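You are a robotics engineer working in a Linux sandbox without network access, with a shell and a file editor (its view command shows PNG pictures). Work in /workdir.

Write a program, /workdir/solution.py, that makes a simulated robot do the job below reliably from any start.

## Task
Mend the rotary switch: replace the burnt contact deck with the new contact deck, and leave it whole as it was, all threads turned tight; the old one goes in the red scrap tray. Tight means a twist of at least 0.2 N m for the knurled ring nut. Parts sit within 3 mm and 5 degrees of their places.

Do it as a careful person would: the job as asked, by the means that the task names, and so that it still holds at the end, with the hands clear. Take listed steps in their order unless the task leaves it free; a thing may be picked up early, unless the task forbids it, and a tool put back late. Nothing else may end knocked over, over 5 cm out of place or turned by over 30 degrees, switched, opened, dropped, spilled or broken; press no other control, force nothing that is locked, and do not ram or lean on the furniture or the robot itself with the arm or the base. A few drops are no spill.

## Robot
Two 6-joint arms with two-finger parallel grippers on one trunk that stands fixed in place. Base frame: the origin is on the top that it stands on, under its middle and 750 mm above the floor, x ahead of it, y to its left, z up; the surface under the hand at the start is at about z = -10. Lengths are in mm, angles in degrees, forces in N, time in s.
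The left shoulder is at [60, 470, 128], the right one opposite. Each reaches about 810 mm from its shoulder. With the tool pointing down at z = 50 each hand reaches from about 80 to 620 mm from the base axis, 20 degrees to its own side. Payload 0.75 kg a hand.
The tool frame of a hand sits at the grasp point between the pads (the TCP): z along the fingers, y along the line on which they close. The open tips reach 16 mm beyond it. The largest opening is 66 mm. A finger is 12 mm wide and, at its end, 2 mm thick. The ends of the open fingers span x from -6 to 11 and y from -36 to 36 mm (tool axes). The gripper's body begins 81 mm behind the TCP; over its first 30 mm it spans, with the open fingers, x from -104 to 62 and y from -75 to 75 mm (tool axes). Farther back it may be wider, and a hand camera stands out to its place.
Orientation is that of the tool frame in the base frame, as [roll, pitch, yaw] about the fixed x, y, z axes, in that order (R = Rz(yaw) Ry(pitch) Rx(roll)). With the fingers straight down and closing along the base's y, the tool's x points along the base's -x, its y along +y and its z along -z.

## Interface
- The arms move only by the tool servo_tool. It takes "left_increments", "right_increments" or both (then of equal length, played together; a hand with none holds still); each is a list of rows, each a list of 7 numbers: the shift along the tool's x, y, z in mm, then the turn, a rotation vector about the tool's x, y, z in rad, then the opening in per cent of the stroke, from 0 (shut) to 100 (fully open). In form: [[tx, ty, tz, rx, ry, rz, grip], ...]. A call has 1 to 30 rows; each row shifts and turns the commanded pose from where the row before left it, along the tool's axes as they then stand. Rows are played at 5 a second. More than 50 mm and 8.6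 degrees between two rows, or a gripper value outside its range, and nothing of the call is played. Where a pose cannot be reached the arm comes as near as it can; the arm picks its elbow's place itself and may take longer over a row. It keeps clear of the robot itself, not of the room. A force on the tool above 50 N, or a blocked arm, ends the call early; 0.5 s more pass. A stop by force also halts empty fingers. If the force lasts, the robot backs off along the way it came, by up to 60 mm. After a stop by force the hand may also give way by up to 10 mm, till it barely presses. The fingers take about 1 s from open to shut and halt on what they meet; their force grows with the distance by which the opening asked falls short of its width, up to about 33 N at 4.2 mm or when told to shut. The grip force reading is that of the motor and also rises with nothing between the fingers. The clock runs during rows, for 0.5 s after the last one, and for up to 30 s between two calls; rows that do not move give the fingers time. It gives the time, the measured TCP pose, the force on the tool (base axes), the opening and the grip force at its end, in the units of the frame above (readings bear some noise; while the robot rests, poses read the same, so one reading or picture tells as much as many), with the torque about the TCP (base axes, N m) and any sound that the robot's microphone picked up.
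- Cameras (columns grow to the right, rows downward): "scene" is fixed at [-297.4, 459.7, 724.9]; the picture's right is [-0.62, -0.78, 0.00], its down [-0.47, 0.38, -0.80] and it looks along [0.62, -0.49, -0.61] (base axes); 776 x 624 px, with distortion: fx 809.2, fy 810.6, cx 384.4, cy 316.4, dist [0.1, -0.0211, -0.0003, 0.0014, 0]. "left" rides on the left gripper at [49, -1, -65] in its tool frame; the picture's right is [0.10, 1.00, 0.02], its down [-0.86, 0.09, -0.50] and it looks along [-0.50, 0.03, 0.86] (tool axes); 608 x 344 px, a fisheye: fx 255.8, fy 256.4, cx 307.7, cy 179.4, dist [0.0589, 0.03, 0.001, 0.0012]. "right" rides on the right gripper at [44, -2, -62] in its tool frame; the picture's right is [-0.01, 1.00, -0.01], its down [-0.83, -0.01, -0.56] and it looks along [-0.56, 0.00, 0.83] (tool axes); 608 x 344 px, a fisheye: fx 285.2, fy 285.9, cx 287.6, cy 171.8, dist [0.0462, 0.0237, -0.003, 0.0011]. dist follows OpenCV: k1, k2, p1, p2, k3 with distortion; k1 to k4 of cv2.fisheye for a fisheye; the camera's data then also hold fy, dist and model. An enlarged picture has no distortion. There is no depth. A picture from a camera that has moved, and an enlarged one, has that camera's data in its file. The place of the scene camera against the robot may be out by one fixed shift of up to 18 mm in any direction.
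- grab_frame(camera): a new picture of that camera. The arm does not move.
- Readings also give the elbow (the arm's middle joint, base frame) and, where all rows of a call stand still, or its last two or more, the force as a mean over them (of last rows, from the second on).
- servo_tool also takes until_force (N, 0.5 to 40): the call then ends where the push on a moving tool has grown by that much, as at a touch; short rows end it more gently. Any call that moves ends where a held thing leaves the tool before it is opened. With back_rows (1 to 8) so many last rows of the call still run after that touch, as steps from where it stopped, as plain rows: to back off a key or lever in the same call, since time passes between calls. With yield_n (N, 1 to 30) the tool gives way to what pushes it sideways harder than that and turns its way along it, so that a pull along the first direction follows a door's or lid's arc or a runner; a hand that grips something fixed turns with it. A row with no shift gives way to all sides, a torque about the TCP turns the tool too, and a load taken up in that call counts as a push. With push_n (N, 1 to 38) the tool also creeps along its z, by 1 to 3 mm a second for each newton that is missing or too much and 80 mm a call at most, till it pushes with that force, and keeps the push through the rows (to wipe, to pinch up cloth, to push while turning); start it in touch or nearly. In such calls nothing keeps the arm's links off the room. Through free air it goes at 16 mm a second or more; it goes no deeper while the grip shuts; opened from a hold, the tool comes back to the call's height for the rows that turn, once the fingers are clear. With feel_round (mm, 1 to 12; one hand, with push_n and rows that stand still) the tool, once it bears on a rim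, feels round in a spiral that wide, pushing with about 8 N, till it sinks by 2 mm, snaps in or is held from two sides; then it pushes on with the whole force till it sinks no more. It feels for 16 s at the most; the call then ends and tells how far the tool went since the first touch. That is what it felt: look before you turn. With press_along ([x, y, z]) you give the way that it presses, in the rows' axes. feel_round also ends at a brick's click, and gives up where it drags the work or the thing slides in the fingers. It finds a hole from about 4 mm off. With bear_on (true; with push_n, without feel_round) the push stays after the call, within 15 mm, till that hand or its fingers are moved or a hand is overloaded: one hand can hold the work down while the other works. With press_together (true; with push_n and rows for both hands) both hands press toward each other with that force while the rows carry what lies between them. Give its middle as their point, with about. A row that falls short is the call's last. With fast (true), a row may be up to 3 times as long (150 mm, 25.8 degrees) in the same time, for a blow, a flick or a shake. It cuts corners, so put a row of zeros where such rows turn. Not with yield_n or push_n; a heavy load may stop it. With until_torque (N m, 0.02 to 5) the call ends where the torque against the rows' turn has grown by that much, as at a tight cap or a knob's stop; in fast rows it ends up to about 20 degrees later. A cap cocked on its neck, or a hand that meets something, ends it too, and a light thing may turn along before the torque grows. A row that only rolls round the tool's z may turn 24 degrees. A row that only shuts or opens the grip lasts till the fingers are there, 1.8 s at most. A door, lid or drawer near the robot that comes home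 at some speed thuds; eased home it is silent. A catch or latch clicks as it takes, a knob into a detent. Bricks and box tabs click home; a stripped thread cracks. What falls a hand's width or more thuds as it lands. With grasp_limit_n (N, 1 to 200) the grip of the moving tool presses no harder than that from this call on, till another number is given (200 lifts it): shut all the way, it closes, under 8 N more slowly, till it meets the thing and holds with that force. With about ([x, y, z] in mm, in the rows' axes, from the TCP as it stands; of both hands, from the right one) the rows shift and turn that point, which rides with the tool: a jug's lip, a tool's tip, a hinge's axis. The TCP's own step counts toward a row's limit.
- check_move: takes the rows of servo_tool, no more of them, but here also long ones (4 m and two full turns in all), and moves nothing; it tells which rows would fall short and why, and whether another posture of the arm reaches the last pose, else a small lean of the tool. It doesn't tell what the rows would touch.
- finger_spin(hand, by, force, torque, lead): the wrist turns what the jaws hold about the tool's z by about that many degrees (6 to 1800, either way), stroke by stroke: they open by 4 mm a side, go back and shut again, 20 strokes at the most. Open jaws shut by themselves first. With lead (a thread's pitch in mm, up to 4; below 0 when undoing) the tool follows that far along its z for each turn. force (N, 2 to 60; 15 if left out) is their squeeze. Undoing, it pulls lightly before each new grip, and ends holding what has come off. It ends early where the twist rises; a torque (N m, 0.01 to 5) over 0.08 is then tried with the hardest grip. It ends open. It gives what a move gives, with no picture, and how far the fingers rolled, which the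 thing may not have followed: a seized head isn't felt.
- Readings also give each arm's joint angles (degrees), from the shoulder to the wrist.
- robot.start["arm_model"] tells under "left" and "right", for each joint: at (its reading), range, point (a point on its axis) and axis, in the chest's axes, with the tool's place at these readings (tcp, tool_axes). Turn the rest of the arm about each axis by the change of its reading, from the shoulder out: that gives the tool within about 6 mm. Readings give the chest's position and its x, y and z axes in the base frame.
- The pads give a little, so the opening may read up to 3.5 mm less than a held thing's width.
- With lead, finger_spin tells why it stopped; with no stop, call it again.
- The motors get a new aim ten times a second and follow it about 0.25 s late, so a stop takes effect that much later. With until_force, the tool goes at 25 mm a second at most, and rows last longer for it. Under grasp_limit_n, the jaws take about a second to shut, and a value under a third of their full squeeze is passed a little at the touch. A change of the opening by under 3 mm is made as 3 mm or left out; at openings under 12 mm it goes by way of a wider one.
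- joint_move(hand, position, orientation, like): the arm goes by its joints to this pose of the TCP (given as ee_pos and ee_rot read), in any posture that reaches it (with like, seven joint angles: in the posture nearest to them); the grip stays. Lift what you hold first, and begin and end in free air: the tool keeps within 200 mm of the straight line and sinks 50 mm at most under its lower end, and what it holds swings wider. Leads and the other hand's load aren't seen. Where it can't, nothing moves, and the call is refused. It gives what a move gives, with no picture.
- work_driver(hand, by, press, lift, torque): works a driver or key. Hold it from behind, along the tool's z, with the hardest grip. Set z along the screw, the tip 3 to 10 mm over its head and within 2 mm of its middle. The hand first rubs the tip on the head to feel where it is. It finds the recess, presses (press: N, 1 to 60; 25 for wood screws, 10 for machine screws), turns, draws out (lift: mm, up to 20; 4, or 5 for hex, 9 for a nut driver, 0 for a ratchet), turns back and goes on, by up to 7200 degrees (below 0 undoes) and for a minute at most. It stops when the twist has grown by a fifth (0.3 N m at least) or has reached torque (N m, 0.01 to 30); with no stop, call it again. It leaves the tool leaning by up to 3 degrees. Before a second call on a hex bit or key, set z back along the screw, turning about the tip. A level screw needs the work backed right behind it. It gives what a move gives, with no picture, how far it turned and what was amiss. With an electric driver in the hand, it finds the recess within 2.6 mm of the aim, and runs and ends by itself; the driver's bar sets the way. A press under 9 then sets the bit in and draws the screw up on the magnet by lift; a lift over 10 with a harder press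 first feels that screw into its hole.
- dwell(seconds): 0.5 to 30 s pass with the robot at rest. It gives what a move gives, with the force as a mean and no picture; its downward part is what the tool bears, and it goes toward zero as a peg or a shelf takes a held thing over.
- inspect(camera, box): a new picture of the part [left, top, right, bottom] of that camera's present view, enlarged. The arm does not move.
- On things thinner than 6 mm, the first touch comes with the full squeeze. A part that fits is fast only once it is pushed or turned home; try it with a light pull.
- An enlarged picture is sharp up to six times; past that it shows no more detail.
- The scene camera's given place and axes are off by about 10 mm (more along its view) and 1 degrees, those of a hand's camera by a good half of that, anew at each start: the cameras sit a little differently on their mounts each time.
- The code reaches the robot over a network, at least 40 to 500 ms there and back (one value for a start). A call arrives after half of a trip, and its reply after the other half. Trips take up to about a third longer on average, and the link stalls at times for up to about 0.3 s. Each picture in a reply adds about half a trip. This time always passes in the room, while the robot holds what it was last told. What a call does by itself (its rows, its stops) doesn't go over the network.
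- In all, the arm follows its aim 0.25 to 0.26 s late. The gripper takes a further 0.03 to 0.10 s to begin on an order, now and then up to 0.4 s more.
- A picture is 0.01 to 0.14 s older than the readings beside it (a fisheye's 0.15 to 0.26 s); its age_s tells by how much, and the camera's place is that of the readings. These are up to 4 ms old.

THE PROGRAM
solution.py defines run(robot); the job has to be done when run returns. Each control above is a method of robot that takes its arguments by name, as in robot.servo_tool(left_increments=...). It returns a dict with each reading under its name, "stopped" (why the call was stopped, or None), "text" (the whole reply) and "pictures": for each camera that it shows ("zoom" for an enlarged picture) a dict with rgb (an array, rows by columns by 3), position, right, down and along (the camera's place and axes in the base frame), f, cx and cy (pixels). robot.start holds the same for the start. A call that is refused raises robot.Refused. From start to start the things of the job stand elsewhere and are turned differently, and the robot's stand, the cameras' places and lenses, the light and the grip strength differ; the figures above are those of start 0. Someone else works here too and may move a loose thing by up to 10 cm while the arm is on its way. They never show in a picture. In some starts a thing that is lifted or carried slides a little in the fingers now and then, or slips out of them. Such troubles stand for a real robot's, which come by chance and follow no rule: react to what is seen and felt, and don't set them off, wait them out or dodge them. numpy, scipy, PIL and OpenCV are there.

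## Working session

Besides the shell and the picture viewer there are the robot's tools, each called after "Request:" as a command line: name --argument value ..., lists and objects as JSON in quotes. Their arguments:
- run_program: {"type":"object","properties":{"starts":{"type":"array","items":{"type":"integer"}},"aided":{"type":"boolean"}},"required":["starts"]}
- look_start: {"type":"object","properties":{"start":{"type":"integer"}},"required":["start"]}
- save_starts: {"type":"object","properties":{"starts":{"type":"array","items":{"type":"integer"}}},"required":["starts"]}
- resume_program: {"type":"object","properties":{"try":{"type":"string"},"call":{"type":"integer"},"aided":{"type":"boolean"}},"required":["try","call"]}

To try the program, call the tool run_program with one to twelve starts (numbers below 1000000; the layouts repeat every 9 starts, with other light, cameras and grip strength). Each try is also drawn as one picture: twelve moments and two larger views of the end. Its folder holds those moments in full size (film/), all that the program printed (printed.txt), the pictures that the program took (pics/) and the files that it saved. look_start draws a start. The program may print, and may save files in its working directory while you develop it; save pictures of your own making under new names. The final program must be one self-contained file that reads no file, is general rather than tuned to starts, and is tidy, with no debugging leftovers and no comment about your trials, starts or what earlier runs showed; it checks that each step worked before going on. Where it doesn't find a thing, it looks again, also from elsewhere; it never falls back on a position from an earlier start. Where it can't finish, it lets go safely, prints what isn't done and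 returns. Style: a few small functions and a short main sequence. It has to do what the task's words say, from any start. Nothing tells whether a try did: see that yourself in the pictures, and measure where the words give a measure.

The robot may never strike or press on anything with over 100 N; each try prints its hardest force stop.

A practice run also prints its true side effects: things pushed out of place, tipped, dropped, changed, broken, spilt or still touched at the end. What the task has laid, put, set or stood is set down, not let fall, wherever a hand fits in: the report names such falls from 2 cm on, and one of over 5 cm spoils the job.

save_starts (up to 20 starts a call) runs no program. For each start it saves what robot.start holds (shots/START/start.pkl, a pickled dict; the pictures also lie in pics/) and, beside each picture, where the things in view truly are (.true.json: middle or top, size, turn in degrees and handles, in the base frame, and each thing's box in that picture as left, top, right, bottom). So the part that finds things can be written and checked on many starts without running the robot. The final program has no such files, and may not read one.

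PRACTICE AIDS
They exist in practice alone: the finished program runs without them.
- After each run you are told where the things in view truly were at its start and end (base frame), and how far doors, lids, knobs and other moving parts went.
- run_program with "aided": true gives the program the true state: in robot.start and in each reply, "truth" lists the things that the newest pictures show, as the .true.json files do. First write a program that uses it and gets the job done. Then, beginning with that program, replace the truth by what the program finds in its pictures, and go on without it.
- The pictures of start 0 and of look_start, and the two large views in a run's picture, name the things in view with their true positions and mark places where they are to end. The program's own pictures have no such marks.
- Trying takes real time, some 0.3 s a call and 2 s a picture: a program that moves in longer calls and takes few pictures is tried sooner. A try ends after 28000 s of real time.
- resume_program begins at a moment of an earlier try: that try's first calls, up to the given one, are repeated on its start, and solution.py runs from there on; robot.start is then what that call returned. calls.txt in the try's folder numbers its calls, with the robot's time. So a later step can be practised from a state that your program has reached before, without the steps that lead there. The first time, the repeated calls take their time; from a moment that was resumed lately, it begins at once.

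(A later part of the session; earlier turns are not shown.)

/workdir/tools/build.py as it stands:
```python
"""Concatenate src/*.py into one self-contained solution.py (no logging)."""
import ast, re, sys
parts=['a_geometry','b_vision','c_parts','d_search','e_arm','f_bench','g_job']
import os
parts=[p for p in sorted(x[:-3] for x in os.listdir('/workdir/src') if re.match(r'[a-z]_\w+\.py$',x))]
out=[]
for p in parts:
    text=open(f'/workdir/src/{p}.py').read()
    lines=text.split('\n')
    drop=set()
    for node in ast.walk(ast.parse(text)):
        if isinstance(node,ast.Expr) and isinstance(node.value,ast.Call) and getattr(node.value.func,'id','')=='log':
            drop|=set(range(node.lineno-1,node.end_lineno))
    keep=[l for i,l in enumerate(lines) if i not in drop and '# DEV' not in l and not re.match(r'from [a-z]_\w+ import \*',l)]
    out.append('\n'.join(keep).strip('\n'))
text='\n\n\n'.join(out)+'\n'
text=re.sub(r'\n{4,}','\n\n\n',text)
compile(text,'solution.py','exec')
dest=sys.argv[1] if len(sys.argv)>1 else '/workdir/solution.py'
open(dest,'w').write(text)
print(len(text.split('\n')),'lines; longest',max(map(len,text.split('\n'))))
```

```bash
cd /workdir; python tools/build.py; mkdir -p old/v12; cp src/*.py old/v12/; cp solution.py old/v12/solution_built.py; diff old/v11/solution_built.py solution.py
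```

```text
1612 lines; longest 130
1216c1216,1217
<     merit = np.minimum(distances(free), 72) - remote - np.maximum(0, 150 - GRID[..., 0])
---
>     room = np.minimum(distances(free), 72) - 20 * np.maximum(0, part.shape.radius + 12 - distances(free))
>     merit = room - remote - np.maximum(0, 150 - GRID[..., 0])
```

Request:
run_program --starts '[319,320,321,322,323,324,325,326,327,328,329,330]'

```text
start 319: the program ran to its end; ended at 1163 s after 758 calls; force stops 0; side effects: none; picture: runs/073_start319/film.png
truly, at the start (base frame, mm): new contact deck middle [176.0, -25.0, 2.0], turned -53.0 degrees; scale plate middle [240.0, 93.0, 66.0], turned -76.0 degrees; knurled ring nut middle [240.0, 93.0, 77.0], turned 163.0 degrees; pointer knob middle [240.0, 94.0, 97.0], turned -76.0 degrees; burnt contact deck middle [240.0, 93.0, 54.0], turned -76.0 degrees; red scrap tray top [369.0, -160.0, -2.0], turned -91.0 degrees; switch leaflet middle [440.0, 226.0, 132.0], turned -71.0 degrees; red scrap tray middle [369.0, -160.0, 5.0], turned -91.0 degrees
truly, at the end (base frame, mm): new contact deck middle [240.0, 93.0, 54.0], turned -76.0 degrees; scale plate middle [239.0, 93.0, 66.0], turned -77.0 degrees; knurled ring nut middle [240.0, 93.0, 76.0], turned -172.0 degrees; pointer knob middle [240.0, 94.0, 97.0], turned -77.0 degrees; burnt contact deck middle [369.0, -167.0, 6.0], turned 177.0 degrees; red scrap tray top [369.0, -160.0, -2.0], turned -91.0 degrees; switch leaflet middle [440.0, 226.0, 132.0], turned -71.0 degrees; red scrap tray middle [369.0, -160.0, 5.0], turned -91.0 degrees
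The ring nut took a twist of 0.38 N m.
The switch is mended.

start 320: the program ran to its end; ended at 1054 s after 801 calls; force stops 0; side effects: none; picture: runs/073_start320/film.png
truly, at the start (base frame, mm): new contact deck middle [133.0, -4.0, 2.0], turned -87.0 degrees; scale plate middle [298.0, 71.0, 64.0], turned -86.0 degrees; knurled ring nut middle [298.0, 71.0, 75.0], turned -127.0 degrees; pointer knob middle [298.0, 71.0, 94.0], turned -86.0 degrees; burnt contact deck middle [298.0, 71.0, 52.0], turned -86.0 degrees; red scrap tray top [392.0, -260.0, -2.0], turned -68.0 degrees; switch leaflet middle [498.0, 184.0, 132.0], turned -69.0 degrees; red scrap tray middle [392.0, -260.0, 5.0], turned -68.0 degrees
truly, at the end (base frame, mm): new contact deck middle [297.0, 72.0, 52.0], turned -86.0 degrees; scale plate middle [297.0, 71.0, 64.0], turned -86.0 degrees; knurled ring nut middle [298.0, 71.0, 74.0], turned -36.0 degrees; pointer knob middle [298.0, 71.0, 94.0], turned -86.0 degrees; burnt contact deck middle [384.0, -263.0, 6.0], turned -160.0 degrees; red scrap tray top [392.0, -260.0, -2.0], turned -68.0 degrees; red scrap tray middle [392.0, -260.0, 5.0], turned -68.0 degrees; switch leaflet middle [498.0, 184.0, 132.0], turned -69.0 degrees
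Setback in trying to scrap the burnt deck: stopped in row 7 (right hand): the held thing left the tool; the commanded pose is now the measured one.
The ring nut took a twist of 0.45 N m.
The switch is mended.

start 321: the program ran to its end; ended at 985 s after 779 calls; force stops 0; side effects: none; picture: runs/073_start321/film.png
truly, at the start (base frame, mm): new contact deck middle [200.0, -138.0, 4.0], turned -80.0 degrees; scale plate middle [310.0, 11.0, 64.0], turned -101.0 degrees; knurled ring nut middle [310.0, 11.0, 73.0], turned 38.0 degrees; pointer knob middle [311.0, 11.0, 93.0], turned -101.0 degrees; burnt contact deck middle [310.0, 11.0, 52.0], turned -101.0 degrees; red scrap tray top [435.0, -273.0, 0.0], turned -128.0 degrees; switch leaflet middle [477.0, 76.0, 134.0], turned -100.0 degrees; red scrap tray middle [435.0, -273.0, 8.0], turned -128.0 degrees
truly, at the end (base frame, mm): new contact deck middle [310.0, 11.0, 52.0], turned -101.0 degrees; scale plate middle [310.0, 11.0, 63.0], turned -102.0 degrees; knurled ring nut middle [310.0, 11.0, 73.0], turned -123.0 degrees; pointer knob middle [311.0, 11.0, 93.0], turned -102.0 degrees; burnt contact deck middle [432.0, -274.0, 8.0], turned 143.0 degrees; red scrap tray top [435.0, -273.0, 0.0], turned -128.0 degrees; red scrap tray middle [435.0, -273.0, 8.0], turned -128.0 degrees; switch leaflet middle [477.0, 76.0, 134.0], turned -100.0 degrees
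The ring nut took a twist of 0.48 N m.
The switch is mended.

start 322: the program ran to its end; ended at 944 s after 776 calls; force stops 0; side effects: none; picture: runs/073_start322/film.png
truly, at the start (base frame, mm): new contact deck middle [119.0, -58.0, 4.0], turned -100.0 degrees; scale plate middle [326.0, 17.0, 65.0], turned -100.0 degrees; knurled ring nut middle [326.0, 17.0, 76.0], turned 168.0 degrees; pointer knob middle [327.0, 17.0, 94.0], turned -100.0 degrees; burnt contact deck middle [326.0, 17.0, 53.0], turned -100.0 degrees; red scrap tray top [364.0, -237.0, 0.0], turned -105.0 degrees; switch leaflet middle [506.0, 65.0, 134.0], turned -98.0 degrees; red scrap tray middle [364.0, -237.0, 8.0], turned -105.0 degrees
truly, at the end (base frame, mm): new contact deck middle [326.0, 18.0, 53.0], turned -99.0 degrees; scale plate middle [326.0, 18.0, 65.0], turned -98.0 degrees; knurled ring nut middle [326.0, 17.0, 74.0], turned -114.0 degrees; pointer knob middle [327.0, 17.0, 94.0], turned -100.0 degrees; burnt contact deck middle [358.0, -244.0, 8.0], turned 177.0 degrees; red scrap tray top [364.0, -237.0, 0.0], turned -105.0 degrees; red scrap tray middle [364.0, -237.0, 8.0], turned -105.0 degrees; switch leaflet middle [506.0, 65.0, 134.0], turned -98.0 degrees
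The ring nut took a twist of 0.49 N m.
The switch is mended.

start 323: the program ran to its end; ended at 1229 s after 853 calls; force stops 0; side effects: none; picture: runs/073_start323/film.png
truly, at the start (base frame, mm): new contact deck middle [248.0, -45.0, 1.0], turned -114.0 degrees; scale plate middle [292.0, 84.0, 61.0], turned -87.0 degrees; knurled ring nut middle [292.0, 84.0, 72.0], turned -58.0 degrees; pointer knob middle [293.0, 84.0, 90.0], turned -87.0 degrees; burnt contact deck middle [292.0, 84.0, 49.0], turned -87.0 degrees; red scrap tray top [411.0, -163.0, -3.0], turned -88.0 degrees; switch leaflet middle [485.0, 187.0, 122.0], turned -78.0 degrees; red scrap tray middle [411.0, -163.0, 5.0], turned -88.0 degrees
truly, at the end (base frame, mm): new contact deck middle [292.0, 84.0, 49.0], turned -86.0 degrees; scale plate middle [292.0, 83.0, 61.0], turned -87.0 degrees; knurled ring nut middle [292.0, 84.0, 70.0], turned -32.0 degrees; pointer knob middle [293.0, 84.0, 90.0], turned -87.0 degrees; burnt contact deck middle [411.0, -158.0, 5.0], turned -177.0 degrees; red scrap tray top [411.0, -163.0, -3.0], turned -88.0 degrees; switch leaflet middle [485.0, 187.0, 122.0], turned -78.0 degrees; red scrap tray middle [411.0, -163.0, 5.0], turned -88.0 degrees
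Setback in trying to scrap the burnt deck: the burnt deck is not where it was.
The ring nut took a twist of 0.57 N m.
The switch is mended.

start 324: the program ran to its end; ended at 1202 s after 838 calls; force stops 0; side effects: none; picture: runs/073_start324/film.png
truly, at the start (base frame, mm): new contact deck middle [193.0, -26.0, -2.0], turned -24.0 degrees; scale plate middle [300.0, 106.0, 60.0], turned -82.0 degrees; knurled ring nut middle [300.0, 106.0, 71.0], turned -3.0 degrees; pointer knob middle [301.0, 106.0, 90.0], turned -82.0 degrees; burnt contact deck middle [300.0, 106.0, 48.0], turned -82.0 degrees; red scrap tray top [287.0, -186.0, -6.0], turned -86.0 degrees; switch leaflet middle [494.0, 223.0, 114.0], turned -85.0 degrees; red scrap tray middle [287.0, -186.0, 1.0], turned -86.0 degrees
truly, at the end (base frame, mm): new contact deck middle [300.0, 107.0, 48.0], turned -82.0 degrees; scale plate middle [301.0, 106.0, 60.0], turned -82.0 degrees; knurled ring nut middle [300.0, 106.0, 69.0], turned 55.0 degrees; pointer knob middle [301.0, 106.0, 90.0], turned -83.0 degrees; burnt contact deck middle [285.0, -188.0, 2.0], turned -177.0 degrees; red scrap tray top [287.0, -186.0, -6.0], turned -86.0 degrees; red scrap tray middle [287.0, -186.0, 1.0], turned -86.0 degrees; switch leaflet middle [494.0, 223.0, 114.0], turned -85.0 degrees
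Setback in trying to put on the scale plate: stopped in row 4 (left hand): the held thing left the tool; the commanded pose is now the measured one.
The ring nut took a twist of 0.51 N m.
Setback in trying to put on the knob: the knob is not where it was.
The switch is mended.

start 325: the program ran to its end; ended at 895 s after 720 calls; force stops 0; side effects: none; picture: runs/073_start325/film.png
truly, at the start (base frame, mm): new contact deck middle [185.0, -53.0, 2.0], turned -48.0 degrees; scale plate middle [296.0, 90.0, 61.0], turned -84.0 degrees; knurled ring nut middle [296.0, 90.0, 72.0], turned -5.0 degrees; pointer knob middle [297.0, 90.0, 90.0], turned -84.0 degrees; burnt contact deck middle [296.0, 90.0, 50.0], turned -84.0 degrees; red scrap tray top [277.0, -198.0, -2.0], turned -100.0 degrees; red scrap tray middle [277.0, -198.0, 6.0], turned -100.0 degrees; switch leaflet middle [552.0, 61.0, 122.0], turned -89.0 degrees
truly, at the end (base frame, mm): new contact deck middle [295.0, 89.0, 50.0], turned -84.0 degrees; scale plate middle [296.0, 89.0, 61.0], turned -84.0 degrees; knurled ring nut middle [296.0, 90.0, 71.0], turned -29.0 degrees; pointer knob middle [297.0, 90.0, 90.0], turned -85.0 degrees; burnt contact deck middle [274.0, -202.0, 5.0], turned 170.0 degrees; red scrap tray top [277.0, -198.0, -2.0], turned -100.0 degrees; red scrap tray middle [277.0, -198.0, 6.0], turned -100.0 degrees; switch leaflet middle [552.0, 61.0, 122.0], turned -89.0 degrees
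The ring nut took a twist of 0.37 N m.
The switch is mended.

start 326: the program ran to its end; ended at 1002 s after 720 calls; force stops 0; side effects: none; picture: runs/073_start326/film.png
truly, at the start (base frame, mm): new contact deck middle [242.0, -172.0, -1.0], turned -74.0 degrees; scale plate middle [307.0, -19.0, 60.0], turned -104.0 degrees; knurled ring nut middle [307.0, -19.0, 70.0], turned -162.0 degrees; pointer knob middle [308.0, -19.0, 89.0], turned -104.0 degrees; burnt contact deck middle [307.0, -19.0, 48.0], turned -104.0 degrees; red scrap tray top [246.0, -361.0, -5.0], turned -79.0 degrees; red scrap tray middle [246.0, -361.0, 2.0], turned -79.0 degrees
truly, at the end (base frame, mm): new contact deck middle [307.0, -19.0, 48.0], turned -104.0 degrees; scale plate middle [307.0, -18.0, 60.0], turned -104.0 degrees; knurled ring nut middle [307.0, -19.0, 69.0], turned 42.0 degrees; pointer knob middle [308.0, -19.0, 89.0], turned -104.0 degrees; burnt contact deck middle [242.0, -362.0, 3.0], turned -169.0 degrees; red scrap tray top [246.0, -361.0, -5.0], turned -79.0 degrees; red scrap tray middle [246.0, -361.0, 2.0], turned -79.0 degrees; switch leaflet middle [533.0, 47.0, 132.0], turned -95.0 degrees
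Setback in trying to put on the new deck: the new deck is not where it was.
The ring nut took a twist of 0.39 N m.
The switch is mended.

start 327: the program ran to its end; ended at 1081 s after 740 calls; force stops 0; side effects: none; picture: runs/073_start327/film.png
truly, at the start (base frame, mm): new contact deck middle [114.0, -14.0, 5.0], turned -70.0 degrees; scale plate middle [305.0, 25.0, 65.0], turned -102.0 degrees; knurled ring nut middle [305.0, 25.0, 75.0], turned 155.0 degrees; pointer knob middle [306.0, 25.0, 94.0], turned -102.0 degrees; burnt contact deck middle [305.0, 25.0, 54.0], turned -102.0 degrees; red scrap tray top [335.0, -136.0, 2.0], turned -99.0 degrees; red scrap tray middle [335.0, -136.0, 10.0], turned -99.0 degrees; switch leaflet middle [592.0, 64.0, 121.0], turned -100.0 degrees
truly, at the end (base frame, mm): new contact deck middle [305.0, 25.0, 54.0], turned -101.0 degrees; scale plate middle [305.0, 25.0, 65.0], turned -100.0 degrees; knurled ring nut middle [305.0, 25.0, 75.0], turned 170.0 degrees; pointer knob middle [306.0, 25.0, 94.0], turned -102.0 degrees; burnt contact deck middle [336.0, -148.0, 9.0], turned 177.0 degrees; red scrap tray top [335.0, -136.0, 2.0], turned -99.0 degrees; red scrap tray middle [335.0, -136.0, 10.0], turned -99.0 degrees; switch leaflet middle [592.0, 64.0, 121.0], turned -100.0 degrees
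The ring nut took a twist of 0.46 N m.
The switch is mended.

start 328: the program ran to its end; ended at 938 s after 753 calls; force stops 0; side effects: none; picture: runs/073_start328/film.png
truly, at the start (base frame, mm): new contact deck middle [176.0, -25.0, 2.0], turned -53.0 degrees; scale plate middle [240.0, 93.0, 66.0], turned -76.0 degrees; knurled ring nut middle [240.0, 93.0, 77.0], turned 163.0 degrees; pointer knob middle [240.0, 94.0, 97.0], turned -76.0 degrees; burnt contact deck middle [240.0, 93.0, 54.0], turned -76.0 degrees; red scrap tray top [369.0, -160.0, -2.0], turned -91.0 degrees; switch leaflet middle [440.0, 226.0, 132.0], turned -71.0 degrees; red scrap tray middle [369.0, -160.0, 5.0], turned -91.0 degrees
truly, at the end (base frame, mm): new contact deck middle [240.0, 94.0, 54.0], turned -77.0 degrees; scale plate middle [240.0, 93.0, 66.0], turned -77.0 degrees; knurled ring nut middle [240.0, 93.0, 76.0], turned 167.0 degrees; pointer knob middle [240.0, 94.0, 97.0], turned -76.0 degrees; burnt contact deck middle [363.0, -168.0, 6.0], turned 178.0 degrees; red scrap tray top [369.0, -160.0, -2.0], turned -91.0 degrees; switch leaflet middle [440.0, 226.0, 132.0], turned -71.0 degrees; red scrap tray middle [369.0, -160.0, 5.0], turned -91.0 degrees
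The ring nut took a twist of 0.44 N m.
The switch is mended.

start 329: the program ran to its end; ended at 1099 s after 718 calls; force stops 0; side effects: none; picture: runs/073_start329/film.png
truly, at the start (base frame, mm): new contact deck middle [133.0, -4.0, 2.0], turned -87.0 degrees; scale plate middle [298.0, 71.0, 64.0], turned -86.0 degrees; knurled ring nut middle [298.0, 71.0, 75.0], turned -127.0 degrees; pointer knob middle [298.0, 71.0, 94.0], turned -86.0 degrees; burnt contact deck middle [298.0, 71.0, 52.0], turned -86.0 degrees; red scrap tray top [392.0, -260.0, -2.0], turned -68.0 degrees; switch leaflet middle [498.0, 184.0, 132.0], turned -69.0 degrees; red scrap tray middle [392.0, -260.0, 5.0], turned -68.0 degrees
truly, at the end (base frame, mm): new contact deck middle [298.0, 71.0, 52.0], turned -86.0 degrees; scale plate middle [298.0, 70.0, 64.0], turned -86.0 degrees; knurled ring nut middle [298.0, 71.0, 74.0], turned -48.0 degrees; pointer knob middle [298.0, 71.0, 94.0], turned -86.0 degrees; burnt contact deck middle [388.0, -262.0, 6.0], turned -159.0 degrees; red scrap tray top [392.0, -260.0, -2.0], turned -68.0 degrees; red scrap tray middle [392.0, -260.0, 5.0], turned -68.0 degrees; switch leaflet middle [498.0, 184.0, 132.0], turned -69.0 degrees
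The ring nut took a twist of 0.52 N m.
The switch is mended.

start 330: the program ran to its end; ended at 952 s after 757 calls; force stops 0; side effects: none; picture: runs/073_start330/film.png
truly, at the start (base frame, mm): new contact deck middle [200.0, -138.0, 4.0], turned -80.0 degrees; scale plate middle [310.0, 11.0, 64.0], turned -101.0 degrees; knurled ring nut middle [310.0, 11.0, 73.0], turned 38.0 degrees; pointer knob middle [311.0, 11.0, 93.0], turned -101.0 degrees; burnt contact deck middle [310.0, 11.0, 52.0], turned -101.0 degrees; red scrap tray top [435.0, -273.0, 0.0], turned -128.0 degrees; switch leaflet middle [477.0, 76.0, 134.0], turned -100.0 degrees; red scrap tray middle [435.0, -273.0, 8.0], turned -128.0 degrees
truly, at the end (base frame, mm): new contact deck middle [311.0, 10.0, 52.0], turned -102.0 degrees; scale plate middle [311.0, 11.0, 64.0], turned -101.0 degrees; knurled ring nut middle [310.0, 11.0, 73.0], turned -161.0 degrees; pointer knob middle [311.0, 11.0, 93.0], turned -101.0 degrees; burnt contact deck middle [438.0, -276.0, 8.0], turned 142.0 degrees; red scrap tray top [435.0, -273.0, 0.0], turned -128.0 degrees; red scrap tray middle [435.0, -273.0, 8.0], turned -128.0 degrees; switch leaflet middle [477.0, 76.0, 134.0], turned -100.0 degrees
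The ring nut took a twist of 0.39 N m.
The switch is mended.
```

```bash
cd /workdir && cmp solution.py old/v12/solution_built.py && echo identical && python3 -m py_compile solution.py && wc -l solution.py && grep -nE "open\(|truth|imwrite|\.save\(|pickle" solution.py | head
```

```text
identical
1611 solution.py
```

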